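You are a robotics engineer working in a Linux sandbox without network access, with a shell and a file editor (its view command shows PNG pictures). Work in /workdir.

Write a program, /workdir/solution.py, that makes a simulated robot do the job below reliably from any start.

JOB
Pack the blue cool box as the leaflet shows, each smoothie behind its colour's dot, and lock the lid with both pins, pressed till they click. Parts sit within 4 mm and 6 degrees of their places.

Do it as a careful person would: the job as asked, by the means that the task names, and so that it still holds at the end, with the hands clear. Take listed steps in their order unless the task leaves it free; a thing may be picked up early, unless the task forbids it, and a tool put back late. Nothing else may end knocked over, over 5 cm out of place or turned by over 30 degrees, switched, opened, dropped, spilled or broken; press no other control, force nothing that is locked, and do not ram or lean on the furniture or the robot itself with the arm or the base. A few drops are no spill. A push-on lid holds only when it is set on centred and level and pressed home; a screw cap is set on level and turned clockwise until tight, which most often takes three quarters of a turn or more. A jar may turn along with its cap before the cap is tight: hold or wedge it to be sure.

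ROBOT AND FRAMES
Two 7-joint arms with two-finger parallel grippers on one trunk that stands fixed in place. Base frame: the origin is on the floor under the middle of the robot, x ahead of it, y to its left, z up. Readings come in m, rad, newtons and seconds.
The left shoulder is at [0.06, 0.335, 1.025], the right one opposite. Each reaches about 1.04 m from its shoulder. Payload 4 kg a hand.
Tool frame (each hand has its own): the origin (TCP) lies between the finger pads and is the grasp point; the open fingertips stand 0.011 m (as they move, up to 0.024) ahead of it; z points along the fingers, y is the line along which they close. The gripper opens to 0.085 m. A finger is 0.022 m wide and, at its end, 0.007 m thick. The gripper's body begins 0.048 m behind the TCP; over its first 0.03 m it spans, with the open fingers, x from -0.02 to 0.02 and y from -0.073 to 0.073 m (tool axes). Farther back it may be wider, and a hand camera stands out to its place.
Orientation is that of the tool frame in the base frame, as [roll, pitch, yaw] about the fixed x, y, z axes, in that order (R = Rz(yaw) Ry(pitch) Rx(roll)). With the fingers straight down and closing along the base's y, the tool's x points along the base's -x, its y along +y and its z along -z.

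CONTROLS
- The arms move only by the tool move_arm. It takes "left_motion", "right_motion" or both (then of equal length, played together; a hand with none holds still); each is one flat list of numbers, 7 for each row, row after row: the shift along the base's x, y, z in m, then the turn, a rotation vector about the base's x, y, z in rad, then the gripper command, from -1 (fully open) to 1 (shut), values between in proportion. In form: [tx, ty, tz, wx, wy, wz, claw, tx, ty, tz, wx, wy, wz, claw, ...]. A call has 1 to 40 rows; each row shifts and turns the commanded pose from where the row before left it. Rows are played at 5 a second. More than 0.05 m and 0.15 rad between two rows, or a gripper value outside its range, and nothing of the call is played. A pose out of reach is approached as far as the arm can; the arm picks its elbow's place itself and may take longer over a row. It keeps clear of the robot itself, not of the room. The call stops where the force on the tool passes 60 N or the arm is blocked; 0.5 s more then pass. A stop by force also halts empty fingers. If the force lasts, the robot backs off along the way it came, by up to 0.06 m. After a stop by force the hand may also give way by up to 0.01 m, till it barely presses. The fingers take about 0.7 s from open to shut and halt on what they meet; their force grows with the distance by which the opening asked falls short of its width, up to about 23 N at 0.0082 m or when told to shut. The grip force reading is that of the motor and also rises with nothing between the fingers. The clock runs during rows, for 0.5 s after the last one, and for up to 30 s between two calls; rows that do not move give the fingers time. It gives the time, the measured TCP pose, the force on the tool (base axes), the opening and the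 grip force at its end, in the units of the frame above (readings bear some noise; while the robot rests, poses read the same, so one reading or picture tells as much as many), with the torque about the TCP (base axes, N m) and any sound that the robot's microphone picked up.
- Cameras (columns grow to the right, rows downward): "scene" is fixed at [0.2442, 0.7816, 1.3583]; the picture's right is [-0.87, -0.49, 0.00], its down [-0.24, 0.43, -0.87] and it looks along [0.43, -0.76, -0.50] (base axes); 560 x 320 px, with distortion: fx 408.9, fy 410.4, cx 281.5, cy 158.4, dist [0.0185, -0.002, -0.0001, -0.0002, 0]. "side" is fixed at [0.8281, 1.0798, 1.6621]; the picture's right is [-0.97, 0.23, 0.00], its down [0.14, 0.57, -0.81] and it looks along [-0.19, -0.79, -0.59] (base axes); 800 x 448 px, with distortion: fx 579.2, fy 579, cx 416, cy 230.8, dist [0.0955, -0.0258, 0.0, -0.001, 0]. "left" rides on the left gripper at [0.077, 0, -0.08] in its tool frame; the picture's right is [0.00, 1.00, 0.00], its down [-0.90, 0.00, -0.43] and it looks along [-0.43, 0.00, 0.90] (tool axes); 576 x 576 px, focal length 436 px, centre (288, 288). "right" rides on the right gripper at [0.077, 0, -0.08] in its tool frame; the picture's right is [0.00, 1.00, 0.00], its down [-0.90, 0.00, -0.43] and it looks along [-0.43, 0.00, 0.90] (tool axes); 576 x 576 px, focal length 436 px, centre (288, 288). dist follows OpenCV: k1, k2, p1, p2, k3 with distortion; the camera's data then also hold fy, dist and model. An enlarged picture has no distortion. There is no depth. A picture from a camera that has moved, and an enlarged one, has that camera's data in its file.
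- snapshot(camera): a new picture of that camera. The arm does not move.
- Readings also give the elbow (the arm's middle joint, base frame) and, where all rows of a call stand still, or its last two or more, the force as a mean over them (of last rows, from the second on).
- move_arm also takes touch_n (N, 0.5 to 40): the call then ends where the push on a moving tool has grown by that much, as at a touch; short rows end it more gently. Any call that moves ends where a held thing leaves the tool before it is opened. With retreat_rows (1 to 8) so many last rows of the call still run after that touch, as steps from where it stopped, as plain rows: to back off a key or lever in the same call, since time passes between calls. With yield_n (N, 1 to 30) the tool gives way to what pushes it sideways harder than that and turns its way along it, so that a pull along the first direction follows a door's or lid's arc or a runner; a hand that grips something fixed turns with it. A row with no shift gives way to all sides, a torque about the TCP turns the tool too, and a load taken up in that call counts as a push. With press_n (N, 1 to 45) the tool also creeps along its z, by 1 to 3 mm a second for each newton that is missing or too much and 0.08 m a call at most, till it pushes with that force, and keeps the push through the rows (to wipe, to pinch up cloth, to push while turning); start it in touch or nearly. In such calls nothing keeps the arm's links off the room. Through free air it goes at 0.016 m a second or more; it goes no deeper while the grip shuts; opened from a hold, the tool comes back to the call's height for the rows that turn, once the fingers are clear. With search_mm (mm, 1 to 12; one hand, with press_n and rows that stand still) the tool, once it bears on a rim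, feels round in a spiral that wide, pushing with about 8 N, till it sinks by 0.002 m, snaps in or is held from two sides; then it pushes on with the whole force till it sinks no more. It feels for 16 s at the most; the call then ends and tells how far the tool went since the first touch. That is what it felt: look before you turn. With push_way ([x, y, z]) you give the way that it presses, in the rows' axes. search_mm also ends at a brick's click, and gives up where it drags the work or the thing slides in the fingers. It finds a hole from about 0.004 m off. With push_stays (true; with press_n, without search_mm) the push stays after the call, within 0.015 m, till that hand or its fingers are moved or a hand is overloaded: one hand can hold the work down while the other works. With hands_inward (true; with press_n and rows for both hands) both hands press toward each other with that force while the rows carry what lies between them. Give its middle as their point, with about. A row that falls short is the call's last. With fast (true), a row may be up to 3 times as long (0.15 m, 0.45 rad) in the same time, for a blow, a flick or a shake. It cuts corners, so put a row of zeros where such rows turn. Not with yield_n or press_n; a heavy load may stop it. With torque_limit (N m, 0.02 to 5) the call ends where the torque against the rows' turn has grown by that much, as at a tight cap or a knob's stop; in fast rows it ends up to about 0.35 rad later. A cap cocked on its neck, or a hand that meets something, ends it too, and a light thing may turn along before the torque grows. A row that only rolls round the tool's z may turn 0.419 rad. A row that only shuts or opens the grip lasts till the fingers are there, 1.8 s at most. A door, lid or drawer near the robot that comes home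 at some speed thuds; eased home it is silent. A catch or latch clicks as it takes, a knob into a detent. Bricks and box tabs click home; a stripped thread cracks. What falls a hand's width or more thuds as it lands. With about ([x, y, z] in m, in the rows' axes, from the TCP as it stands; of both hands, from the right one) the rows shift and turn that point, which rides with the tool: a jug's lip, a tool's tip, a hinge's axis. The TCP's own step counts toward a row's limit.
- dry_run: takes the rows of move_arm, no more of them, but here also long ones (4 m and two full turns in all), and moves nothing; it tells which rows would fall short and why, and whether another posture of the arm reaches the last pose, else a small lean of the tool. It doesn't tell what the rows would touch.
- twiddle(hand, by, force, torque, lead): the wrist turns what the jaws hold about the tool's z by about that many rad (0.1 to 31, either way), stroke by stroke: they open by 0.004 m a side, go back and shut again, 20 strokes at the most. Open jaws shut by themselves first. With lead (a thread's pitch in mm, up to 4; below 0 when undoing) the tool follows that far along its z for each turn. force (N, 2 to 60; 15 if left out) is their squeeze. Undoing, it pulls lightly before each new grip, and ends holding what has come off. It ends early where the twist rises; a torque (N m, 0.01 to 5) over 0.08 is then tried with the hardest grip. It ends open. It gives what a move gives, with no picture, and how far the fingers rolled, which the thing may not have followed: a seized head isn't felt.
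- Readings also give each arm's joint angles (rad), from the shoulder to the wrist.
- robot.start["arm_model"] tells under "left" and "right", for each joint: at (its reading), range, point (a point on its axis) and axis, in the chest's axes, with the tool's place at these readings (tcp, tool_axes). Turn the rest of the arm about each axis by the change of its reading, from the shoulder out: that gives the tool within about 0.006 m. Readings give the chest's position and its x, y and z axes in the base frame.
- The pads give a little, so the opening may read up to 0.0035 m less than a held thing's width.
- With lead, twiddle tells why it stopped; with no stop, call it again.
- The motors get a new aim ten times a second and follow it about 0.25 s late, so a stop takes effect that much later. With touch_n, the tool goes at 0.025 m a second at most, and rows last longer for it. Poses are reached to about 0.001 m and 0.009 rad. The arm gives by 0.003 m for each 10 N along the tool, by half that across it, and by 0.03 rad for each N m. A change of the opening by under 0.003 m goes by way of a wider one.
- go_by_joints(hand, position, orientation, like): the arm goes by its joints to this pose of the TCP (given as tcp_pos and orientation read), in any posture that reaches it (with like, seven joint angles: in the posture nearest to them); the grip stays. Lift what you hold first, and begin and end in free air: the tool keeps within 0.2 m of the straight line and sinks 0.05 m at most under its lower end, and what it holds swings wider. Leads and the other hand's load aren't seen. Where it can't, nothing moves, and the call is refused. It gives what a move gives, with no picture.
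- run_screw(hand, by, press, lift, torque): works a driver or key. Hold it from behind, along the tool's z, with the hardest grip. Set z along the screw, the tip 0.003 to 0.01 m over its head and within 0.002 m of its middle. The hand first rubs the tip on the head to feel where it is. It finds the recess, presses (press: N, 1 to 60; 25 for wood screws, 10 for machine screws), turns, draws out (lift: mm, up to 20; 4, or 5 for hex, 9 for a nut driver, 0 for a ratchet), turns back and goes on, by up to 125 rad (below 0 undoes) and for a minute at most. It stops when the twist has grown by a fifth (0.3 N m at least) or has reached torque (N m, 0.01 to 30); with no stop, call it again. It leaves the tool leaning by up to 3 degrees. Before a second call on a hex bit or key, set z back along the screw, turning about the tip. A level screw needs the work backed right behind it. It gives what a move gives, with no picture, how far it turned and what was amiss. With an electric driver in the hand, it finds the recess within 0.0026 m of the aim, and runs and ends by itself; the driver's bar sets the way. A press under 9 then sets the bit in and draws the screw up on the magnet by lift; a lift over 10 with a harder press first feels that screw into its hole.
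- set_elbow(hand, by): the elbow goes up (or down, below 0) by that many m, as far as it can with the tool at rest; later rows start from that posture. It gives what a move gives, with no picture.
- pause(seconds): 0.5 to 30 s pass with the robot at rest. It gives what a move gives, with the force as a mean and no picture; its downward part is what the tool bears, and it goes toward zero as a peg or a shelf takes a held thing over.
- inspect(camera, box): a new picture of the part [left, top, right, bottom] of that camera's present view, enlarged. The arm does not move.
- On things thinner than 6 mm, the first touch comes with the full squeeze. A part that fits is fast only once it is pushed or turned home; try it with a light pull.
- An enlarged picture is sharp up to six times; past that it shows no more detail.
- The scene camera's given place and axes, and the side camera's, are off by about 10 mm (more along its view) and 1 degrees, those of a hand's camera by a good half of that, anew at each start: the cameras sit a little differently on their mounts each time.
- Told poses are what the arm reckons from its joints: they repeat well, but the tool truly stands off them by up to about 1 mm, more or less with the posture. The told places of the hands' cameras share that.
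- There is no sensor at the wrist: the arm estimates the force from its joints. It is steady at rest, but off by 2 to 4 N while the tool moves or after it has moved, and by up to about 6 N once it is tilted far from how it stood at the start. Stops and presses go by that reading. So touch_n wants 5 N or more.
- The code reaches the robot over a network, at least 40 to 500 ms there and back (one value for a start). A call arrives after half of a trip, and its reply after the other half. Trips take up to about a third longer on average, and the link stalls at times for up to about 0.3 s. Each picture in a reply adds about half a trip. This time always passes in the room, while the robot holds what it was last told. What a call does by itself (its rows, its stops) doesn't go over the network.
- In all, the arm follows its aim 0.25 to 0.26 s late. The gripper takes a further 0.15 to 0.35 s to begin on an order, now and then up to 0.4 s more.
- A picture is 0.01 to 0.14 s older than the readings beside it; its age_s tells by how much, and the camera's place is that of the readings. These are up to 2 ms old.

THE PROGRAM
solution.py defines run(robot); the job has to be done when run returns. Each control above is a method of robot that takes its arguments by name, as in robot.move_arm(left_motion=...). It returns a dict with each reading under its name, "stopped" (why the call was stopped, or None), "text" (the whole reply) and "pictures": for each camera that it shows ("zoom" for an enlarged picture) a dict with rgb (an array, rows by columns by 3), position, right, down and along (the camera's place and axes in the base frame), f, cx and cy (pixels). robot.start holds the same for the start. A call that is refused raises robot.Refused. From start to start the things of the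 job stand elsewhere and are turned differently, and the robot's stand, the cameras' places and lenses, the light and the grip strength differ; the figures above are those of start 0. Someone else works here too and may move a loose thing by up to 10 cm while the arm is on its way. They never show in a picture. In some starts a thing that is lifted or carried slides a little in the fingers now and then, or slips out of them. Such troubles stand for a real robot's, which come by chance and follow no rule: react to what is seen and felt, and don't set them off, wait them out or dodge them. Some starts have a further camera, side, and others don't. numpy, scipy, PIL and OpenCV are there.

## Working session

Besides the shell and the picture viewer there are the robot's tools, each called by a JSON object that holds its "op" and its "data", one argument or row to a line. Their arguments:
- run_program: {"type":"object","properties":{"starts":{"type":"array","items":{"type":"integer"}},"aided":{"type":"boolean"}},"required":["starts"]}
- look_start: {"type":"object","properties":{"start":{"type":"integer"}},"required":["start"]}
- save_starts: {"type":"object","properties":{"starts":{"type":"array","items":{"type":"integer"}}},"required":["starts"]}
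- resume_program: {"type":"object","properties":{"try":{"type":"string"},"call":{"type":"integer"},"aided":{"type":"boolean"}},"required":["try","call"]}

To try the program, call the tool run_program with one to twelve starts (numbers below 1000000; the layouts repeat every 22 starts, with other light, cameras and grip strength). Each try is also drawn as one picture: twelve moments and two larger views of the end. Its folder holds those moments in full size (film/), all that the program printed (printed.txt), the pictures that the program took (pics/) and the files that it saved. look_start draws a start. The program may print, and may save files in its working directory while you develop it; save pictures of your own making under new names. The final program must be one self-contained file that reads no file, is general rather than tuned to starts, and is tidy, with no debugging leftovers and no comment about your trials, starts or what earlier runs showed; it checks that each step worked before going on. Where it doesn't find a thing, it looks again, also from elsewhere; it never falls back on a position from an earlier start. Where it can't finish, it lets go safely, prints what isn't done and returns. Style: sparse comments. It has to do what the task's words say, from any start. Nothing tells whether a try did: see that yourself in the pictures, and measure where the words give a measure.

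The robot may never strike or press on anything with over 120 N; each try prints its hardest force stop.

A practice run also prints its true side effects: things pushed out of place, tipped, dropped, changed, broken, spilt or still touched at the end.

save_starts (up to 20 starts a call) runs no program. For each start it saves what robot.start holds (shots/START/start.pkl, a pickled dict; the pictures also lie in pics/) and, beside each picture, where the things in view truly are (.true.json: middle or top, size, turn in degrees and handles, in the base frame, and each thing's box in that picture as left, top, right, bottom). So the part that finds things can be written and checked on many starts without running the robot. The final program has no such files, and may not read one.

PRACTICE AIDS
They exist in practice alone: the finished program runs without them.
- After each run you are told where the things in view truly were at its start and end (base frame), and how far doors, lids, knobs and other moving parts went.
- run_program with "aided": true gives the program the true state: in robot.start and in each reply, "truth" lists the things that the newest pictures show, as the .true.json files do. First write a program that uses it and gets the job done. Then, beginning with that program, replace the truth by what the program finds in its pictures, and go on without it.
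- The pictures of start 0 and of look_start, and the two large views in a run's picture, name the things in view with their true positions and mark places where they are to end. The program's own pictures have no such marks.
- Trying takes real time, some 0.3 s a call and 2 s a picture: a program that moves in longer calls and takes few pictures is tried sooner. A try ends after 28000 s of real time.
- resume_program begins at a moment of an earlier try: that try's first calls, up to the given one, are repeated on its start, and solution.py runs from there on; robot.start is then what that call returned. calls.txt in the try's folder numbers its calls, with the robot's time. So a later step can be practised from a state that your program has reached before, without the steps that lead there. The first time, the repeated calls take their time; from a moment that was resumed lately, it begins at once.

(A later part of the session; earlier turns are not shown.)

```bash
cd /workdir && mkdir -p dev && cat > dev/summ.py <<'E'
import json,glob,pickle,numpy as np
for s in range(26):
    T={}
    for f in glob.glob(f'shots/{s}/pics/*.true.json'):
        for t in json.load(open(f))['things']:
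            T[(t['name'],tuple(t.get('centre',t.get('top'))))]=t
    st=pickle.load(open(f'shots/{s}/start.pkl','rb'))
    print('---',s,st['left_tcp_pos'],st['right_tcp_pos'],st['chest position'],st['pictures']['scene']['position'],st['pictures']['scene']['rgb'].shape,st['pictures']['left']['f'],st['pictures']['left']['rgb'].shape)
    for k in sorted(T):
        t=T[k]; 
        if s<4 or 'bottle' not in k[0] and 'ice' not in k[0] and 'short' not in k[0]: print('  ',k,t['size'],t['yaw'],t['tilt'],t['foot_top_z'],{a:b for a,b in t.items() if a not in('name','centre','size','yaw','tilt','foot_top_z','box')})
E
python3 dev/summ.py
```

```text
--- 0 [0.437, 0.1431, 1.0661] [0.3142, -0.5684, 1.0641] [0.0003, -0.0001, 1.0249] [0.2442 0.7816 1.3583] (320, 560, 3) 435.5 (576, 576, 3)
   ('blue cool box', (0.812, -0.005, 0.801)) [0.232, 0.17, 0.122] -96.0 0 [0.74, 0.862] {}
   ('cool box lid', (0.774, 0.292, 0.772)) [0.232, 0.17, 0.048] -89.0 0 [0.748, 0.796] {}
   ('green smoothie bottle', (0.583, -0.222, 0.799)) [0.044, 0.044, 0.102] -94.0 0 [0.748, 0.85] {}
   ('green smoothie bottle', (0.668, -0.228, 0.799)) [0.044, 0.044, 0.102] -94.0 0 [0.748, 0.85] {}
   ('ice pack', (0.64, 0.357, 0.799)) [0.02, 0.101, 0.102] 1.0 0 [0.748, 0.85] {}
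   ('ice pack', (0.643, 0.221, 0.799)) [0.02, 0.101, 0.102] 1.0 0 [0.748, 0.85] {}
   ('locking pin', (0.761, -0.333, 0.766)) [0.018, 0.018, 0.036] -94.0 0 [0.748, 0.784] {}
   ('locking pin', (0.766, -0.263, 0.766)) [0.018, 0.018, 0.036] -94.0 0 [0.748, 0.784] {}
   ('long divider', (0.546, 0.287, 0.785)) [0.155, 0.003, 0.075] -89.0 3 [0.748, 0.823] {}
   ('purple smoothie bottle', (0.572, -0.392, 0.799)) [0.044, 0.044, 0.102] -94.0 0 [0.748, 0.85] {}
   ('purple smoothie bottle', (0.656, -0.398, 0.799)) [0.044, 0.044, 0.102] -94.0 0 [0.748, 0.85] {}
   ('short divider', (0.589, 0.356, 0.785)) [0.103, 0.003, 0.075] -89.0 3 [0.748, 0.823] {}
   ('short divider', (0.592, 0.22, 0.785)) [0.103, 0.003, 0.075] -89.0 3 [0.748, 0.823] {}
   ('yellow packing board', (0.692, 0.29, 0.751)) [0.28, 0.34, 0.022] -89.0 0 [0.74, 0.762] {}
   ('yellow smoothie bottle', (0.577, -0.307, 0.799)) [0.044, 0.044, 0.102] -94.0 0 [0.748, 0.85] {}
   ('yellow smoothie bottle', (0.662, -0.313, 0.799)) [0.044, 0.044, 0.102] -94.0 0 [0.748, 0.85] {}
--- 1 [0.4194, 0.1895, 1.1034] [0.4973, -0.2205, 1.0292] [0.0001, 0.0001, 1.0247] [0.6138 0.8857 1.1949] (320, 560, 3) 435.5 (576, 576, 3)
   ('blue cool box', (0.818, -0.033, 0.801)) [0.232, 0.17, 0.122] -93.0 0 [0.74, 0.862] {}
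   ('cool box lid', (0.776, 0.263, 0.772)) [0.232, 0.17, 0.048] -94.0 0 [0.748, 0.796] {}
   ('cream packing board', (0.696, -0.325, 0.751)) [0.28, 0.34, 0.022] -84.0 0 [0.74, 0.762] {}
   ('green smoothie bottle', (0.573, -0.25, 0.799)) [0.044, 0.044, 0.102] -84.0 0 [0.748, 0.85] {}
   ('green smoothie bottle', (0.657, -0.241, 0.799)) [0.044, 0.044, 0.102] -84.0 0 [0.748, 0.85] {}
   ('ice pack', (0.639, 0.204, 0.799)) [0.02, 0.101, 0.102] -4.0 0 [0.748, 0.85] {}
   ('ice pack', (0.649, 0.34, 0.799)) [0.02, 0.101, 0.102] -4.0 0 [0.748, 0.85] {}
   ('locking pin', (0.76, -0.258, 0.766)) [0.018, 0.018, 0.036] -84.0 0 [0.748, 0.784] {}
   ('locking pin', (0.767, -0.328, 0.766)) [0.018, 0.018, 0.036] -84.0 0 [0.748, 0.784] {}
   ('long divider', (0.548, 0.278, 0.785)) [0.155, 0.003, 0.075] -94.0 3 [0.748, 0.823] {}
   ('purple smoothie bottle', (0.591, -0.419, 0.799)) [0.044, 0.044, 0.102] -84.0 0 [0.748, 0.85] {}
   ('purple smoothie bottle', (0.675, -0.41, 0.799)) [0.044, 0.044, 0.102] -84.0 0 [0.748, 0.85] {}
   ('short divider', (0.589, 0.207, 0.785)) [0.103, 0.003, 0.075] -94.0 3 [0.748, 0.823] {}
   ('short divider', (0.598, 0.343, 0.785)) [0.103, 0.003, 0.075] -94.0 3 [0.748, 0.823] {}
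   ('yellow smoothie bottle', (0.582, -0.334, 0.799)) [0.044, 0.044, 0.102] -84.0 0 [0.748, 0.85] {}
   ('yellow smoothie bottle', (0.666, -0.325, 0.799)) [0.044, 0.044, 0.102] -84.0 0 [0.748, 0.85] {}
--- 2 [0.4845, 0.2445, 1.0595] [0.5043, -0.2022, 1.0433] [-0.0002, -0.0001, 1.0248] [0.4876 0.8197 1.3183] (320, 560, 3) 435.5 (576, 576, 3)
   ('blue cool box', (0.808, -0.024, 0.801)) [0.232, 0.17, 0.122] -89.0 0 [0.74, 0.862] {}
   ('cool box lid', (0.769, 0.257, 0.772)) [0.232, 0.17, 0.048] -95.0 0 [0.748, 0.796] {}
   ('green smoothie bottle', (0.579, -0.252, 0.799)) [0.044, 0.044, 0.102] -84.0 0 [0.748, 0.85] {}
   ('green smoothie bottle', (0.663, -0.243, 0.799)) [0.044, 0.044, 0.102] -84.0 0 [0.748, 0.85] {}
   ('ice pack', (0.632, 0.2, 0.799)) [0.02, 0.101, 0.102] -5.0 0 [0.748, 0.85] {}
   ('ice pack', (0.643, 0.336, 0.799)) [0.02, 0.101, 0.102] -5.0 0 [0.748, 0.85] {}
   ('locking pin', (0.766, -0.26, 0.766)) [0.018, 0.018, 0.036] -84.0 0 [0.748, 0.784] {}
   ('locking pin', (0.774, -0.329, 0.766)) [0.018, 0.018, 0.036] -84.0 0 [0.748, 0.784] {}
   ('long divider', (0.542, 0.275, 0.785)) [0.155, 0.003, 0.075] -95.0 3 [0.748, 0.823] {}
   ('purple smoothie bottle', (0.598, -0.421, 0.799)) [0.044, 0.044, 0.102] -84.0 0 [0.748, 0.85] {}
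   ('purple smoothie bottle', (0.682, -0.412, 0.799)) [0.044, 0.044, 0.102] -84.0 0 [0.748, 0.85] {}
   ('short divider', (0.582, 0.204, 0.785)) [0.103, 0.003, 0.075] -95.0 3 [0.748, 0.823] {}
   ('short divider', (0.592, 0.34, 0.785)) [0.103, 0.003, 0.075] -95.0 3 [0.748, 0.823] {}
   ('yellow packing board', (0.688, 0.264, 0.751)) [0.28, 0.34, 0.022] -95.0 0 [0.74, 0.762] {}
   ('yellow smoothie bottle', (0.589, -0.337, 0.799)) [0.044, 0.044, 0.102] -84.0 0 [0.748, 0.85] {}
   ('yellow smoothie bottle', (0.673, -0.327, 0.799)) [0.044, 0.044, 0.102] -84.0 0 [0.748, 0.85] {}
--- 3 [0.4336, 0.153, 1.0774] [0.4243, -0.1786, 1.0957] [-0.0001, -0.0001, 1.0246] [-0.02    1.0714  1.2486] (320, 560, 3) 435.5 (576, 576, 3)
   ('blue cool box', (0.784, 0.002, 0.801)) [0.232, 0.17, 0.122] -95.0 0 [0.74, 0.862] {}
   ('cool box lid', (0.789, 0.288, 0.772)) [0.232, 0.17, 0.048] -91.0 0 [0.748, 0.796] {}
   ('green smoothie bottle', (0.588, -0.224, 0.799)) [0.044, 0.044, 0.102] -93.0 0 [0.748, 0.85] {}
   ('green smoothie bottle', (0.673, -0.228, 0.799)) [0.044, 0.044, 0.102] -93.0 0 [0.748, 0.85] {}
   ('ice pack', (0.655, 0.224, 0.799)) [0.02, 0.101, 0.102] -1.0 0 [0.748, 0.85] {}
   ('ice pack', (0.659, 0.359, 0.799)) [0.02, 0.101, 0.102] -1.0 0 [0.748, 0.85] {}
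   ('locking pin', (0.768, -0.33, 0.766)) [0.018, 0.018, 0.036] -93.0 0 [0.748, 0.784] {}
   ('locking pin', (0.772, -0.26, 0.766)) [0.018, 0.018, 0.036] -93.0 0 [0.748, 0.784] {}
   ('long divider', (0.561, 0.294, 0.785)) [0.155, 0.003, 0.075] -91.0 3 [0.748, 0.823] {}
   ('purple smoothie bottle', (0.58, -0.394, 0.799)) [0.044, 0.044, 0.102] -93.0 0 [0.748, 0.85] {}
   ('purple smoothie bottle', (0.665, -0.397, 0.799)) [0.044, 0.044, 0.102] -93.0 0 [0.748, 0.85] {}
   ('short divider', (0.604, 0.225, 0.785)) [0.103, 0.003, 0.075] -91.0 3 [0.748, 0.823] {}
   ('short divider', (0.608, 0.361, 0.785)) [0.103, 0.003, 0.075] -91.0 3 [0.748, 0.823] {}
   ('yellow packing board', (0.707, 0.29, 0.751)) [0.28, 0.34, 0.022] -91.0 0 [0.74, 0.762] {}
   ('yellow smoothie bottle', (0.584, -0.309, 0.799)) [0.044, 0.044, 0.102] -93.0 0 [0.748, 0.85] {}
   ('yellow smoothie bottle', (0.669, -0.313, 0.799)) [0.044, 0.044, 0.102] -93.0 0 [0.748, 0.85] {}
--- 4 [0.4222, 0.1822, 1.1048] [0.499, -0.216, 1.0391] [0.0001, -0.0, 1.0249] [0.1408 0.758  1.2487] (320, 560, 3) 435.5 (576, 576, 3)
   ('blue cool box', (0.79, -0.024, 0.801)) [0.232, 0.17, 0.122] -89.0 0 [0.74, 0.862] {}
   ('cool box lid', (0.765, 0.252, 0.772)) [0.232, 0.17, 0.048] -92.0 0 [0.748, 0.796] {}
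   ('cream packing board', (0.713, -0.324, 0.751)) [0.28, 0.34, 0.022] -88.0 0 [0.74, 0.762] {}
   ('locking pin', (0.781, -0.262, 0.766)) [0.018, 0.018, 0.036] -88.0 0 [0.748, 0.784] {}
   ('locking pin', (0.783, -0.332, 0.766)) [0.018, 0.018, 0.036] -88.0 0 [0.748, 0.784] {}
   ('long divider', (0.538, 0.26, 0.785)) [0.155, 0.003, 0.075] -92.0 3 [0.748, 0.823] {}
--- 5 [0.4136, 0.2009, 1.1031] [0.4078, -0.2121, 1.0853] [-0.0, -0.0001, 1.025] [0.3599 0.829  1.2448] (320, 560, 3) 435.5 (576, 576, 3)
   ('blue cool box', (0.822, -0.034, 0.801)) [0.232, 0.17, 0.122] -90.0 0 [0.74, 0.862] {}
   ('cool box lid', (0.787, 0.256, 0.772)) [0.232, 0.17, 0.048] -97.0 0 [0.748, 0.796] {}
   ('locking pin', (0.758, -0.268, 0.766)) [0.018, 0.018, 0.036] -80.0 0 [0.748, 0.784] {}
   ('locking pin', (0.771, -0.337, 0.766)) [0.018, 0.018, 0.036] -80.0 0 [0.748, 0.784] {}
   ('long divider', (0.561, 0.285, 0.785)) [0.155, 0.003, 0.075] -97.0 3 [0.748, 0.823] {}
--- 6 [0.4829, 0.2481, 1.0626] [0.4972, -0.2203, 1.0399] [-0.0002, -0.0, 1.0248] [0.3741 0.9004 1.1132] (320, 560, 3) 435.5 (576, 576, 3)
   ('blue cool box', (0.785, -0.029, 0.801)) [0.232, 0.17, 0.122] -93.0 0 [0.74, 0.862] {}
   ('cool box lid', (0.765, 0.279, 0.772)) [0.232, 0.17, 0.048] -91.0 0 [0.748, 0.796] {}
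   ('cream packing board', (0.695, -0.32, 0.751)) [0.28, 0.34, 0.022] -87.0 0 [0.74, 0.762] {}
   ('locking pin', (0.762, -0.257, 0.766)) [0.018, 0.018, 0.036] -87.0 0 [0.748, 0.784] {}
   ('locking pin', (0.766, -0.327, 0.766)) [0.018, 0.018, 0.036] -87.0 0 [0.748, 0.784] {}
   ('long divider', (0.537, 0.283, 0.785)) [0.155, 0.003, 0.075] -91.0 3 [0.748, 0.823] {}
--- 7 [0.436, 0.1459, 1.0523] [0.3105, -0.5705, 1.0333] [0.0001, 0.0, 1.0248] [0.376  0.8581 1.3015] (320, 560, 3) 435.5 (576, 576, 3)
   ('blue cool box', (0.752, -0.015, 0.801)) [0.232, 0.17, 0.122] -113.0 0 [0.74, 0.862] {}
   ('cool box lid', (0.777, 0.297, 0.772)) [0.232, 0.17, 0.048] -89.0 0 [0.748, 0.796] {}
   ('locking pin', (0.787, -0.261, 0.766)) [0.018, 0.018, 0.036] -87.0 0 [0.748, 0.784] {}
   ('locking pin', (0.791, -0.331, 0.766)) [0.018, 0.018, 0.036] -87.0 0 [0.748, 0.784] {}
   ('long divider', (0.549, 0.292, 0.785)) [0.155, 0.003, 0.075] -89.0 3 [0.748, 0.823] {}
   ('yellow packing board', (0.695, 0.295, 0.751)) [0.28, 0.34, 0.022] -89.0 0 [0.74, 0.762] {}
--- 8 [0.4938, 0.2281, 1.0498] [0.3148, -0.5632, 1.0843] [-0.0001, 0.0, 1.0248] [0.3277 1.2159 1.3945] (320, 560, 3) 435.5 (576, 576, 3)
   ('blue cool box', (0.801, 0.018, 0.801)) [0.232, 0.17, 0.122] -85.0 0 [0.74, 0.862] {}
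   ('cool box lid', (0.775, 0.31, 0.772)) [0.232, 0.17, 0.048] -89.0 0 [0.748, 0.796] {}
   ('locking pin', (0.757, -0.256, 0.766)) [0.018, 0.018, 0.036] -87.0 0 [0.748, 0.784] {}
   ('locking pin', (0.76, -0.326, 0.766)) [0.018, 0.018, 0.036] -87.0 0 [0.748, 0.784] {}
   ('long divider', (0.547, 0.306, 0.785)) [0.155, 0.003, 0.075] -89.0 3 [0.748, 0.823] {}
   ('yellow packing board', (0.693, 0.308, 0.751)) [0.28, 0.34, 0.022] -89.0 0 [0.74, 0.762] {}
--- 9 [0.5202, 0.157, 1.0251] [0.5102, -0.1874, 1.0481] [0.0001, -0.0, 1.0247] [0.2083 0.7756 1.2186] (320, 560, 3) 435.5 (576, 576, 3)
   ('blue cool box', (0.795, -0.033, 0.801)) [0.232, 0.17, 0.122] -98.0 0 [0.74, 0.862] {}
   ('cool box lid', (0.779, 0.269, 0.772)) [0.232, 0.17, 0.048] -89.0 0 [0.748, 0.796] {}
   ('locking pin', (0.768, -0.266, 0.766)) [0.018, 0.018, 0.036] -83.0 0 [0.748, 0.784] {}
   ('locking pin', (0.777, -0.336, 0.766)) [0.018, 0.018, 0.036] -83.0 0 [0.748, 0.784] {}
   ('long divider', (0.552, 0.264, 0.785)) [0.155, 0.003, 0.075] -89.0 3 [0.748, 0.823] {}
   ('yellow packing board', (0.697, 0.268, 0.751)) [0.28, 0.34, 0.022] -89.0 0 [0.74, 0.762] {}
--- 10 [0.507, 0.1956, 1.0515] [0.3113, -0.5706, 1.0784] [0.0003, 0.0001, 1.0248] [0.1229 0.7345 1.3464] (320, 560, 3) 435.5 (576, 576, 3)
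   ('blue cool box', (0.752, -0.014, 0.801)) [0.232, 0.17, 0.122] -84.0 0 [0.74, 0.862] {}
   ('cool box lid', (0.777, 0.291, 0.772)) [0.232, 0.17, 0.048] -84.0 0 [0.748, 0.796] {}
   ('locking pin', (0.783, -0.335, 0.766)) [0.018, 0.018, 0.036] -96.0 0 [0.748, 0.784] {}
   ('locking pin', (0.79, -0.265, 0.766)) [0.018, 0.018, 0.036] -96.0 0 [0.748, 0.784] {}
   ('long divider', (0.55, 0.268, 0.785)) [0.155, 0.003, 0.075] -84.0 3 [0.748, 0.823] {}
   ('yellow packing board', (0.695, 0.283, 0.751)) [0.28, 0.34, 0.022] -84.0 0 [0.74, 0.762] {}
--- 11 [0.4946, 0.2252, 1.0593] [0.5001, -0.2136, 1.0577] [0.0, -0.0001, 1.0247] [0.6    0.8983 1.2525] (320, 560, 3) 435.5 (576, 576, 3)
   ('blue cool box', (0.791, -0.023, 0.801)) [0.232, 0.17, 0.122] -79.0 0 [0.74, 0.862] {}
   ('cool box lid', (0.782, 0.277, 0.772)) [0.232, 0.17, 0.048] -100.0 0 [0.748, 0.796] {}
   ('locking pin', (0.755, -0.261, 0.766)) [0.018, 0.018, 0.036] -88.0 0 [0.748, 0.784] {}
   ('locking pin', (0.757, -0.331, 0.766)) [0.018, 0.018, 0.036] -88.0 0 [0.748, 0.784] {}
   ('long divider', (0.557, 0.316, 0.785)) [0.155, 0.003, 0.075] -100.0 3 [0.748, 0.823] {}
   ('yellow packing board', (0.701, 0.291, 0.751)) [0.28, 0.34, 0.022] -100.0 0 [0.74, 0.762] {}
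--- 12 [0.4379, 0.1403, 1.1157] [0.3084, -0.5737, 1.0673] [-0.0001, 0.0002, 1.0248] [-0.129   0.9792  1.4001] (320, 560, 3) 435.5 (576, 576, 3)
   ('blue cool box', (0.757, -0.028, 0.801)) [0.232, 0.17, 0.122] -94.0 0 [0.74, 0.862] {}
   ('cool box lid', (0.784, 0.27, 0.772)) [0.232, 0.17, 0.048] -95.0 0 [0.748, 0.796] {}
   ('locking pin', (0.779, -0.257, 0.766)) [0.018, 0.018, 0.036] -88.0 0 [0.748, 0.784] {}
   ('locking pin', (0.782, -0.327, 0.766)) [0.018, 0.018, 0.036] -88.0 0 [0.748, 0.784] {}
   ('long divider', (0.557, 0.289, 0.785)) [0.155, 0.003, 0.075] -95.0 3 [0.748, 0.823] {}
--- 13 [0.5085, 0.1924, 1.0526] [0.3157, -0.5668, 1.0664] [-0.0001, -0.0, 1.0247] [0.1555 0.8493 1.1431] (320, 560, 3) 435.5 (576, 576, 3)
   ('blue cool box', (0.767, -0.02, 0.801)) [0.232, 0.17, 0.122] -95.0 0 [0.74, 0.862] {}
   ('cool box lid', (0.788, 0.322, 0.772)) [0.232, 0.17, 0.048] -84.0 0 [0.748, 0.796] {}
   ('locking pin', (0.777, -0.321, 0.766)) [0.018, 0.018, 0.036] -92.0 0 [0.748, 0.784] {}
   ('locking pin', (0.779, -0.251, 0.766)) [0.018, 0.018, 0.036] -92.0 0 [0.748, 0.784] {}
   ('long divider', (0.562, 0.297, 0.785)) [0.155, 0.003, 0.075] -84.0 3 [0.748, 0.823] {}
   ('yellow packing board', (0.707, 0.313, 0.751)) [0.28, 0.34, 0.022] -84.0 0 [0.74, 0.762] {}
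--- 14 [0.4136, 0.201, 1.1234] [0.5045, -0.201, 1.0306] [-0.0001, -0.0001, 1.0248] [0.0159 1.0438 1.483 ] (320, 560, 3) 435.5 (576, 576, 3)
   ('blue cool box', (0.78, 0.001, 0.801)) [0.232, 0.17, 0.122] -92.0 0 [0.74, 0.862] {}
   ('cool box lid', (0.783, 0.315, 0.772)) [0.232, 0.17, 0.048] -82.0 0 [0.748, 0.796] {}
   ('cream packing board', (0.694, -0.315, 0.751)) [0.28, 0.34, 0.022] -93.0 0 [0.74, 0.762] {}
   ('locking pin', (0.764, -0.329, 0.766)) [0.018, 0.018, 0.036] -93.0 0 [0.748, 0.784] {}
   ('locking pin', (0.767, -0.259, 0.766)) [0.018, 0.018, 0.036] -93.0 0 [0.748, 0.784] {}
   ('long divider', (0.557, 0.284, 0.785)) [0.155, 0.003, 0.075] -82.0 3 [0.748, 0.823] {}
--- 15 [0.4354, 0.1477, 1.0971] [0.4175, -0.1932, 1.1179] [0.0, -0.0, 1.0248] [0.3623 0.7985 1.2113] (320, 560, 3) 435.5 (576, 576, 3)
   ('blue cool box', (0.8, -0.039, 0.801)) [0.232, 0.17, 0.122] -90.0 0 [0.74, 0.862] {}
   ('cool box lid', (0.759, 0.248, 0.772)) [0.232, 0.17, 0.048] -90.0 0 [0.748, 0.796] {}
   ('locking pin', (0.763, -0.34, 0.766)) [0.018, 0.018, 0.036] -93.0 0 [0.748, 0.784] {}
   ('locking pin', (0.766, -0.27, 0.766)) [0.018, 0.018, 0.036] -93.0 0 [0.748, 0.784] {}
   ('long divider', (0.531, 0.246, 0.785)) [0.155, 0.003, 0.075] -90.0 3 [0.748, 0.823] {}
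   ('yellow packing board', (0.677, 0.247, 0.751)) [0.28, 0.34, 0.022] -90.0 0 [0.74, 0.762] {}
--- 16 [0.4327, 0.1564, 1.0712] [0.4036, -0.2205, 1.1079] [-0.0001, -0.0002, 1.0247] [0.0783 0.667  1.1523] (320, 560, 3) 435.5 (576, 576, 3)
   ('blue cool box', (0.786, -0.045, 0.801)) [0.232, 0.17, 0.122] -87.0 0 [0.74, 0.862] {}
   ('cool box lid', (0.784, 0.253, 0.772)) [0.232, 0.17, 0.048] -93.0 0 [0.748, 0.796] {}
   ('locking pin', (0.78, -0.268, 0.766)) [0.018, 0.018, 0.036] -88.0 0 [0.748, 0.784] {}
   ('locking pin', (0.782, -0.338, 0.766)) [0.018, 0.018, 0.036] -88.0 0 [0.748, 0.784] {}
   ('long divider', (0.556, 0.263, 0.785)) [0.155, 0.003, 0.075] -93.0 3 [0.748, 0.823] {}
   ('yellow packing board', (0.702, 0.256, 0.751)) [0.28, 0.34, 0.022] -93.0 0 [0.74, 0.762] {}
--- 17 [0.4219, 0.1826, 1.1276] [0.3112, -0.5711, 1.0515] [0.0001, -0.0001, 1.0246] [-0.0327  1.0517  1.3743] (320, 560, 3) 435.5 (576, 576, 3)
   ('blue cool box', (0.746, -0.008, 0.801)) [0.232, 0.17, 0.122] -89.0 0 [0.74, 0.862] {}
   ('cool box lid', (0.781, 0.284, 0.772)) [0.232, 0.17, 0.048] -91.0 0 [0.748, 0.796] {}
   ('locking pin', (0.77, -0.266, 0.766)) [0.018, 0.018, 0.036] -88.0 0 [0.748, 0.784] {}
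   ('locking pin', (0.772, -0.336, 0.766)) [0.018, 0.018, 0.036] -88.0 0 [0.748, 0.784] {}
   ('long divider', (0.553, 0.29, 0.785)) [0.155, 0.003, 0.075] -91.0 3 [0.748, 0.823] {}
--- 18 [0.4076, 0.2128, 1.0984] [0.5133, -0.1776, 1.0272] [0.0001, 0.0001, 1.0248] [0.1864 0.8157 1.1292] (320, 560, 3) 435.5 (576, 576, 3)
   ('blue cool box', (0.785, -0.015, 0.801)) [0.232, 0.17, 0.122] -65.0 0 [0.74, 0.862] {}
   ('cool box lid', (0.79, 0.31, 0.772)) [0.232, 0.17, 0.048] -88.0 0 [0.748, 0.796] {}
   ('cream packing board', (0.697, -0.339, 0.751)) [0.28, 0.34, 0.022] -81.0 0 [0.74, 0.762] {}
   ('locking pin', (0.757, -0.269, 0.766)) [0.018, 0.018, 0.036] -81.0 0 [0.748, 0.784] {}
   ('locking pin', (0.768, -0.338, 0.766)) [0.018, 0.018, 0.036] -81.0 0 [0.748, 0.784] {}
   ('long divider', (0.562, 0.302, 0.785)) [0.155, 0.003, 0.075] -88.0 3 [0.748, 0.823] {}
--- 19 [0.4316, 0.1592, 1.1036] [0.4917, -0.2308, 1.0375] [-0.0002, 0.0, 1.0249] [0.1362 1.1381 1.4282] (320, 560, 3) 435.5 (576, 576, 3)
   ('blue cool box', (0.761, -0.016, 0.801)) [0.232, 0.17, 0.122] -92.0 0 [0.74, 0.862] {}
   ('cool box lid', (0.782, 0.308, 0.772)) [0.232, 0.17, 0.048] -83.0 0 [0.748, 0.796] {}
   ('cream packing board', (0.688, -0.321, 0.751)) [0.28, 0.34, 0.022] -88.0 0 [0.74, 0.762] {}
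   ('locking pin', (0.756, -0.259, 0.766)) [0.018, 0.018, 0.036] -88.0 0 [0.748, 0.784] {}
   ('locking pin', (0.758, -0.329, 0.766)) [0.018, 0.018, 0.036] -88.0 0 [0.748, 0.784] {}
   ('long divider', (0.556, 0.281, 0.785)) [0.155, 0.003, 0.075] -83.0 3 [0.748, 0.823] {}
--- 20 [0.4172, 0.1928, 1.1154] [0.4249, -0.1766, 1.1108] [0.0, 0.0, 1.0248] [0.1855 0.7838 1.22  ] (320, 560, 3) 435.5 (576, 576, 3)
   ('blue cool box', (0.765, -0.044, 0.801)) [0.232, 0.17, 0.122] -86.0 0 [0.74, 0.862] {}
   ('cool box lid', (0.792, 0.279, 0.772)) [0.232, 0.17, 0.048] -94.0 0 [0.748, 0.796] {}
   ('locking pin', (0.773, -0.266, 0.766)) [0.018, 0.018, 0.036] -89.0 0 [0.748, 0.784] {}
   ('locking pin', (0.774, -0.336, 0.766)) [0.018, 0.018, 0.036] -89.0 0 [0.748, 0.784] {}
   ('long divider', (0.564, 0.296, 0.785)) [0.155, 0.003, 0.075] -94.0 3 [0.748, 0.823] {}
--- 21 [0.4384, 0.1393, 1.0634] [0.3071, -0.5714, 1.1193] [-0.0, -0.0, 1.0248] [0.1382 0.7699 1.3325] (320, 560, 3) 435.5 (576, 576, 3)
   ('blue cool box', (0.784, -0.008, 0.801)) [0.232, 0.17, 0.122] -104.0 0 [0.74, 0.862] {}
   ('cool box lid', (0.789, 0.299, 0.772)) [0.232, 0.17, 0.048] -87.0 0 [0.748, 0.796] {}
   ('locking pin', (0.776, -0.267, 0.766)) [0.018, 0.018, 0.036] -83.0 0 [0.748, 0.784] {}
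   ('locking pin', (0.784, -0.337, 0.766)) [0.018, 0.018, 0.036] -83.0 0 [0.748, 0.784] {}
   ('long divider', (0.562, 0.285, 0.785)) [0.155, 0.003, 0.075] -87.0 3 [0.748, 0.823] {}
   ('yellow packing board', (0.708, 0.294, 0.751)) [0.28, 0.34, 0.022] -87.0 0 [0.74, 0.762] {}
--- 22 [0.4043, 0.2192, 1.0863] [0.4846, -0.246, 1.03] [0.0, -0.0, 1.0249] [0.317  0.811  1.3034] (320, 560, 3) 435.5 (576, 576, 3)
   ('blue cool box', (0.812, -0.005, 0.801)) [0.232, 0.17, 0.122] -96.0 0 [0.74, 0.862] {}
   ('cool box lid', (0.774, 0.292, 0.772)) [0.232, 0.17, 0.048] -89.0 0 [0.748, 0.796] {}
   ('cream packing board', (0.692, -0.318, 0.751)) [0.28, 0.34, 0.022] -94.0 0 [0.74, 0.762] {}
   ('locking pin', (0.761, -0.333, 0.766)) [0.018, 0.018, 0.036] -94.0 0 [0.748, 0.784] {}
   ('locking pin', (0.766, -0.263, 0.766)) [0.018, 0.018, 0.036] -94.0 0 [0.748, 0.784] {}
   ('long divider', (0.546, 0.287, 0.785)) [0.155, 0.003, 0.075] -89.0 3 [0.748, 0.823] {}
--- 23 [0.4406, 0.1311, 1.0721] [0.509, -0.1907, 1.0308] [0.0, 0.0001, 1.0248] [0.3129 0.8182 1.2349] (320, 560, 3) 435.5 (576, 576, 3)
   ('blue cool box', (0.818, -0.033, 0.801)) [0.232, 0.17, 0.122] -93.0 0 [0.74, 0.862] {}
   ('cool box lid', (0.776, 0.263, 0.772)) [0.232, 0.17, 0.048] -94.0 0 [0.748, 0.796] {}
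   ('cream packing board', (0.696, -0.325, 0.751)) [0.28, 0.34, 0.022] -84.0 0 [0.74, 0.762] {}
   ('locking pin', (0.76, -0.258, 0.766)) [0.018, 0.018, 0.036] -84.0 0 [0.748, 0.784] {}
   ('locking pin', (0.767, -0.328, 0.766)) [0.018, 0.018, 0.036] -84.0 0 [0.748, 0.784] {}
   ('long divider', (0.548, 0.278, 0.785)) [0.155, 0.003, 0.075] -94.0 3 [0.748, 0.823] {}
--- 24 [0.4376, 0.1403, 1.0992] [0.4053, -0.2175, 1.0945] [-0.0, 0.0001, 1.0248] [0.3477 0.7851 1.3178] (320, 560, 3) 435.5 (576, 576, 3)
   ('blue cool box', (0.808, -0.023, 0.801)) [0.232, 0.17, 0.122] -89.0 0 [0.74, 0.862] {}
   ('cool box lid', (0.769, 0.258, 0.772)) [0.232, 0.17, 0.048] -95.0 0 [0.748, 0.796] {}
   ('locking pin', (0.766, -0.259, 0.766)) [0.018, 0.018, 0.036] -84.0 0 [0.748, 0.784] {}
   ('locking pin', (0.774, -0.329, 0.766)) [0.018, 0.018, 0.036] -84.0 0 [0.748, 0.784] {}
   ('long divider', (0.542, 0.276, 0.785)) [0.155, 0.003, 0.075] -95.0 3 [0.748, 0.823] {}
   ('yellow packing board', (0.687, 0.264, 0.751)) [0.28, 0.34, 0.022] -95.0 0 [0.74, 0.762] {}
--- 25 [0.4824, 0.2499, 1.0406] [0.4848, -0.2458, 1.0381] [-0.0, 0.0001, 1.0247] [-0.1515  1.      1.1701] (320, 560, 3) 435.5 (576, 576, 3)
   ('blue cool box', (0.784, 0.002, 0.801)) [0.232, 0.17, 0.122] -95.0 0 [0.74, 0.862] {}
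   ('cool box lid', (0.789, 0.288, 0.772)) [0.232, 0.17, 0.048] -91.0 0 [0.748, 0.796] {}
   ('locking pin', (0.768, -0.33, 0.766)) [0.018, 0.018, 0.036] -93.0 0 [0.748, 0.784] {}
   ('locking pin', (0.772, -0.261, 0.766)) [0.018, 0.018, 0.036] -93.0 0 [0.748, 0.784] {}
   ('long divider', (0.561, 0.294, 0.785)) [0.155, 0.003, 0.075] -91.0 3 [0.748, 0.823] {}
   ('yellow packing board', (0.707, 0.29, 0.751)) [0.28, 0.34, 0.022] -91.0 0 [0.74, 0.762] {}
```

```bash
cd /workdir && python3 -c "
import pickle,cv2,numpy as np
ims=[]
for s in range(24):
    st=pickle.load(open(f'shots/{s}/start.pkl','rb'))
    im=cv2.resize(st['pictures']['scene']['rgb'],(480,280))
    cv2.putText(im,str(s),(5,20),0,0.7,(255,255,0),2)
    ims.append(im)
M=np.vstack([np.hstack(ims[i*4:i*4+4]) for i in range(6)])
cv2.imwrite('dev/m.png',M[...,::-1])
"
```

```text
(no output)
```

View /workdir/dev/m.png

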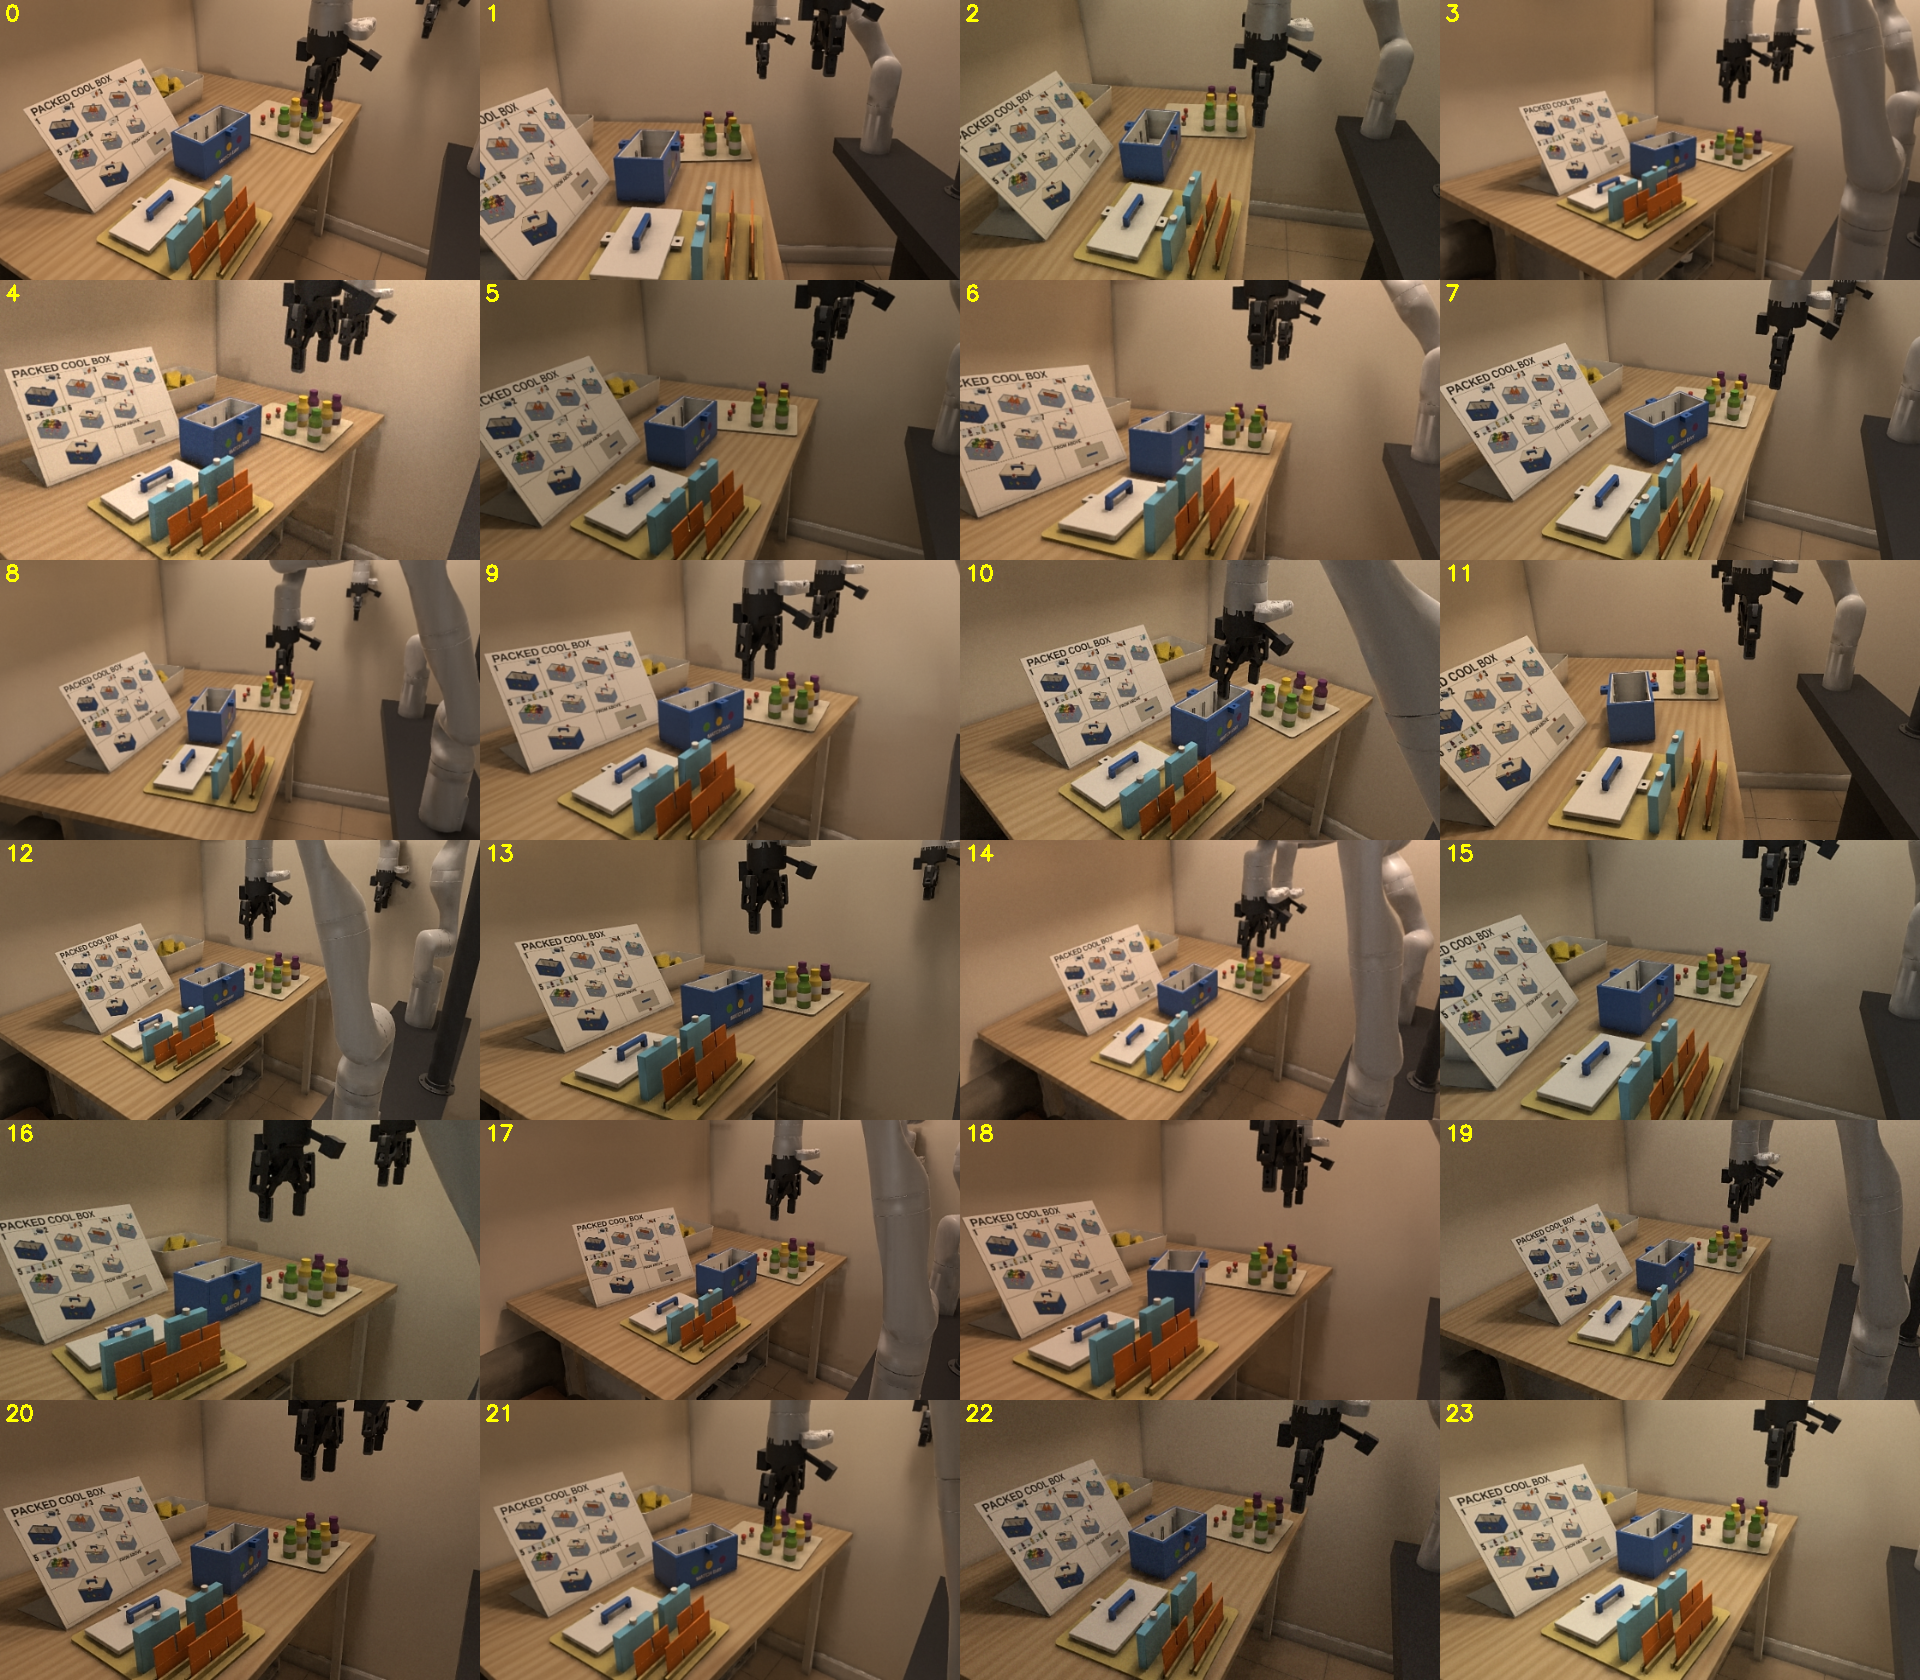

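```bash
cd /workdir && cat > solution.py <<'E'
import numpy as np, pickle
from scipy.spatial.transform import Rotation as Rot
DOWN=np.diag([-1.,1,-1])
def pose(r,h): return np.array(r[h+'_tcp_pos']), Rot.from_euler('xyz',r[h+'_orientation']).as_matrix()
def run(robot):
    S={'r':robot.start}; log=[]
    def go(h,p,yaw=0,pitch=0,g=-1):
        R=Rot.from_euler('z',yaw,degrees=True).as_matrix()@Rot.from_euler('y',pitch,degrees=True).as_matrix()@DOWN
        p0,R0=pose(S['r'],h)
        d=np.array(p)-p0; w=Rot.from_matrix(R@R0.T).as_rotvec()
        n=int(max(np.linalg.norm(d)/0.04,np.linalg.norm(w)/0.13))+1
        r=robot.move_arm(**{h+'_motion':(list(d/n)+list(w/n)+[g])*n})
        S['r']=r; print(p,yaw,pitch,r['text'],list(r['pictures']))
        return r
    def snap(c,tag):
        r=robot.snapshot(camera=c); log.append((tag,r)); print('SNAP',tag,r['text'],list(r))
    def insp(c,box,tag):
        r=robot.inspect(camera=c,box=box); log.append((tag,r)); print('INSP',tag,r['text'],{k:(v if k!='rgb' else v.shape) for k,v in r['pictures']['zoom'].items()})
    go('left',[0.70,0.27,1.10],0,-35); snap('left','leaf')
    insp('left',[100,100,476,476],'leafz')
    go('left',[0.62,0.29,1.0],0,0); snap('left','board')
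    go('left',[0.66,0.29,1.0],0,25.6); snap('left','boardtop')
    go('left',[0.78,0.29,0.92],0,0); snap('left','lid')
    go('left',[0.45,0.29,0.88],0,-30); snap('left','boardfront')
    go('left',[0.45,0.29,1.0],0,0)
    go('left',[0.84,0.0,1.0],0,25.6); snap('left','boxtop')
    insp('left',[138,138,438,438],'boxtopz')
    go('left',[0.80,0.0,0.95],0,0); snap('left','box')
    go('left',[0.64,0.0,0.92],0,-20); snap('left','boxfront')
    go('left',[0.5,0.3,1.05],0,0)
    go('right',[0.64,-0.31,1.0],0,0); snap('right','bottles')
    go('right',[0.76,-0.30,0.9],0,0); snap('right','pins')
    insp('right',[168,168,408,408],'pinsz')
    pickle.dump(log,open('log.pkl','wb'))
E
```

```text
(no output)
```

{"op": "run_program", "data": {
  "starts": [0],
  "aided": true
}}

```text
start 0: the program ran to its end; ended at 33 s after 25 calls; force stops 0; side effects: none; picture: runs/003_start0/film.png
truly, at the start (base frame, m): blue cool box middle [0.812, -0.005, 0.801], turned -96.0 degrees; short divider middle [0.589, 0.356, 0.785], turned -89.0 degrees; short divider middle [0.592, 0.22, 0.785], turned -89.0 degrees; long divider middle [0.546, 0.287, 0.785], turned -89.0 degrees; ice pack middle [0.64, 0.357, 0.799], turned 1.0 degrees; ice pack middle [0.643, 0.221, 0.799], turned 1.0 degrees; green smoothie bottle middle [0.583, -0.222, 0.799], turned -94.0 degrees; green smoothie bottle middle [0.668, -0.228, 0.799], turned -94.0 degrees; yellow smoothie bottle middle [0.577, -0.307, 0.799], turned -94.0 degrees; yellow smoothie bottle middle [0.662, -0.313, 0.799], turned -94.0 degrees; purple smoothie bottle middle [0.572, -0.392, 0.799], turned -94.0 degrees; purple smoothie bottle middle [0.656, -0.398, 0.799], turned -94.0 degrees; cool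 box lid middle [0.774, 0.292, 0.772], turned -89.0 degrees; locking pin middle [0.766, -0.263, 0.766], turned -94.0 degrees; locking pin middle [0.761, -0.333, 0.766], turned -94.0 degrees; yellow packing board middle [0.692, 0.29, 0.751], turned -89.0 degrees
truly, at the end (base frame, m): blue cool box middle [0.812, -0.005, 0.801], turned -96.0 degrees; short divider middle [0.589, 0.356, 0.785], turned -89.0 degrees; short divider middle [0.592, 0.22, 0.785], turned -89.0 degrees; long divider middle [0.546, 0.287, 0.785], turned -89.0 degrees; ice pack middle [0.64, 0.357, 0.799], turned 1.0 degrees; ice pack middle [0.643, 0.221, 0.799], turned 1.0 degrees; green smoothie bottle middle [0.583, -0.222, 0.799], turned -94.0 degrees; green smoothie bottle middle [0.668, -0.228, 0.799], turned -94.0 degrees; yellow smoothie bottle middle [0.577, -0.307, 0.799], turned -94.0 degrees; yellow smoothie bottle middle [0.662, -0.313, 0.799], turned -94.0 degrees; purple smoothie bottle middle [0.572, -0.392, 0.799], turned -94.0 degrees; purple smoothie bottle middle [0.656, -0.398, 0.799], turned -94.0 degrees; cool box lid middle [0.774, 0.292, 0.772], turned -89.0 degrees; locking pin middle [0.766, -0.263, 0.766], turned -94.0 degrees; locking pin middle [0.761, -0.333, 0.766], turned -94.0 degrees; cream packing board middle [0.692, -0.318, 0.751], turned -94.0 degrees
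 0.3, 0.0]
right_wrist_torque: [0.06, -0.33, -0.15]
right_finger_gap: 0.0852
right_gripper_force: 0.0
right_joint angles: [-0.656, 0.096, 0.113, 1.7, -0.012, 1.346, -2.372]
right_elbow: [0.0891, -0.3591, 1.4439]
left joints allow a turn about the tool's z of: [0.175, -6.283]
chest position: [0.0003, -0.0001, 1.0249]
chest axes: [[1.0, 0.0, 0.0], [0.0, 1.0, 0.0], [0.0, 0.0, 1.0]] []
[0.64, -0.31, 1.0] 0 0 time: 29.6
left_tcp_pos: [0.5008, 0.299, 1.05]
left_orientation: [-3.141, -0.001, 3.14]
left_wrist_force: [0.6, 1.1, 0.7]
left_wrist_torque: [-0.27, 0.04, 0.06]
left_finger_gap: 0.0852
left_gripper_force: 0.2
left_joint angles: [-0.089, 0.339, -0.223, 1.443, 0.075, 1.37, 3.005]
left_elbow: [0.197, 0.348, 1.422]
right_tcp_pos: [0.6395, -0.3105, 1.0003]
right_orientation: [-3.142, 0.0, -3.141]
right_wrist_force: [-0.3, 0.3, 0.8]
right_wrist_torque: [-0.07, -0.14, 0.04]
right_finger_gap: 0.0852
right_gripper_force: 0.2
right_joint angles: [0.162, 0.695, 0.288, 1.016, -0.185, 1.456, -3.06]
right_elbow: [0.328, -0.2922, 1.3469]
right joints allow a turn about the tool's z of: [0.0, -6.283]
chest position: [0.0003, -0.0001, 1.0249]
chest axes: [[1.0, 0.0, 0.0], [0.0, 1.0, 0.0], [0.0, 0.0, 1.0]] []
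SNAP bottles taken ['stopped', 'text', 'taken', 'truth', 'pictures']
[0.76, -0.3, 0.9] 0 0 time: 32.4
left_tcp_pos: [0.5008, 0.299, 1.0499]
left_orientation: [-3.141, -0.001, 3.14]
left_wrist_force: [0.0, 0.5, 0.6]
left_wrist_torque: [-0.07, -0.09, 0.06]
left_finger_gap: 0.0852
left_gripper_force: 0.1
left_joint angles: [-0.089, 0.339, -0.223, 1.443, 0.075, 1.37, 3.005]
left_elbow: [0.197, 0.348, 1.422]
right_tcp_pos: [0.76, -0.2993, 0.9001]
right_orientation: [-3.142, 0.0, -3.141]
right_wrist_force: [-0.9, -0.1, 1.4]
right_wrist_torque: [0.09, -0.18, -0.03]
right_finger_gap: 0.0852
right_gripper_force: 0.0
right_joint angles: [0.145, 1.178, 0.667, 0.365, -0.611, 1.669, -3.063]
right_elbow: [0.4469, -0.2799, 1.182]
right joints allow a turn about the tool's z of: [0.0, -6.283]
chest position: [0.0003, -0.0001, 1.0249]
chest axes: [[1.0, 0.0, 0.0], [0.0, 1.0, 0.0], [0.0, 0.0, 1.0]] []
SNAP pins taken ['stopped', 'text', 'taken', 'truth', 'pictures']
INSP pinsz 2.40 times; it has an f, cx and cy of its own {'position': array([ 0.6829, -0.2997,  0.9809]), 'right': array([8.0e-04, 1.0e+00, 1.4e-03]), 'down': array([ 0.9018, -0.0013,  0.4323]), 'along': array([ 4.323e-01,  9.000e-04, -9.018e-01]), 'f': 1045.2, 'cx': 288.0, 'cy': 288.0, 'age_s': 0.043, 'rgb': (576, 576, 3)}
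```

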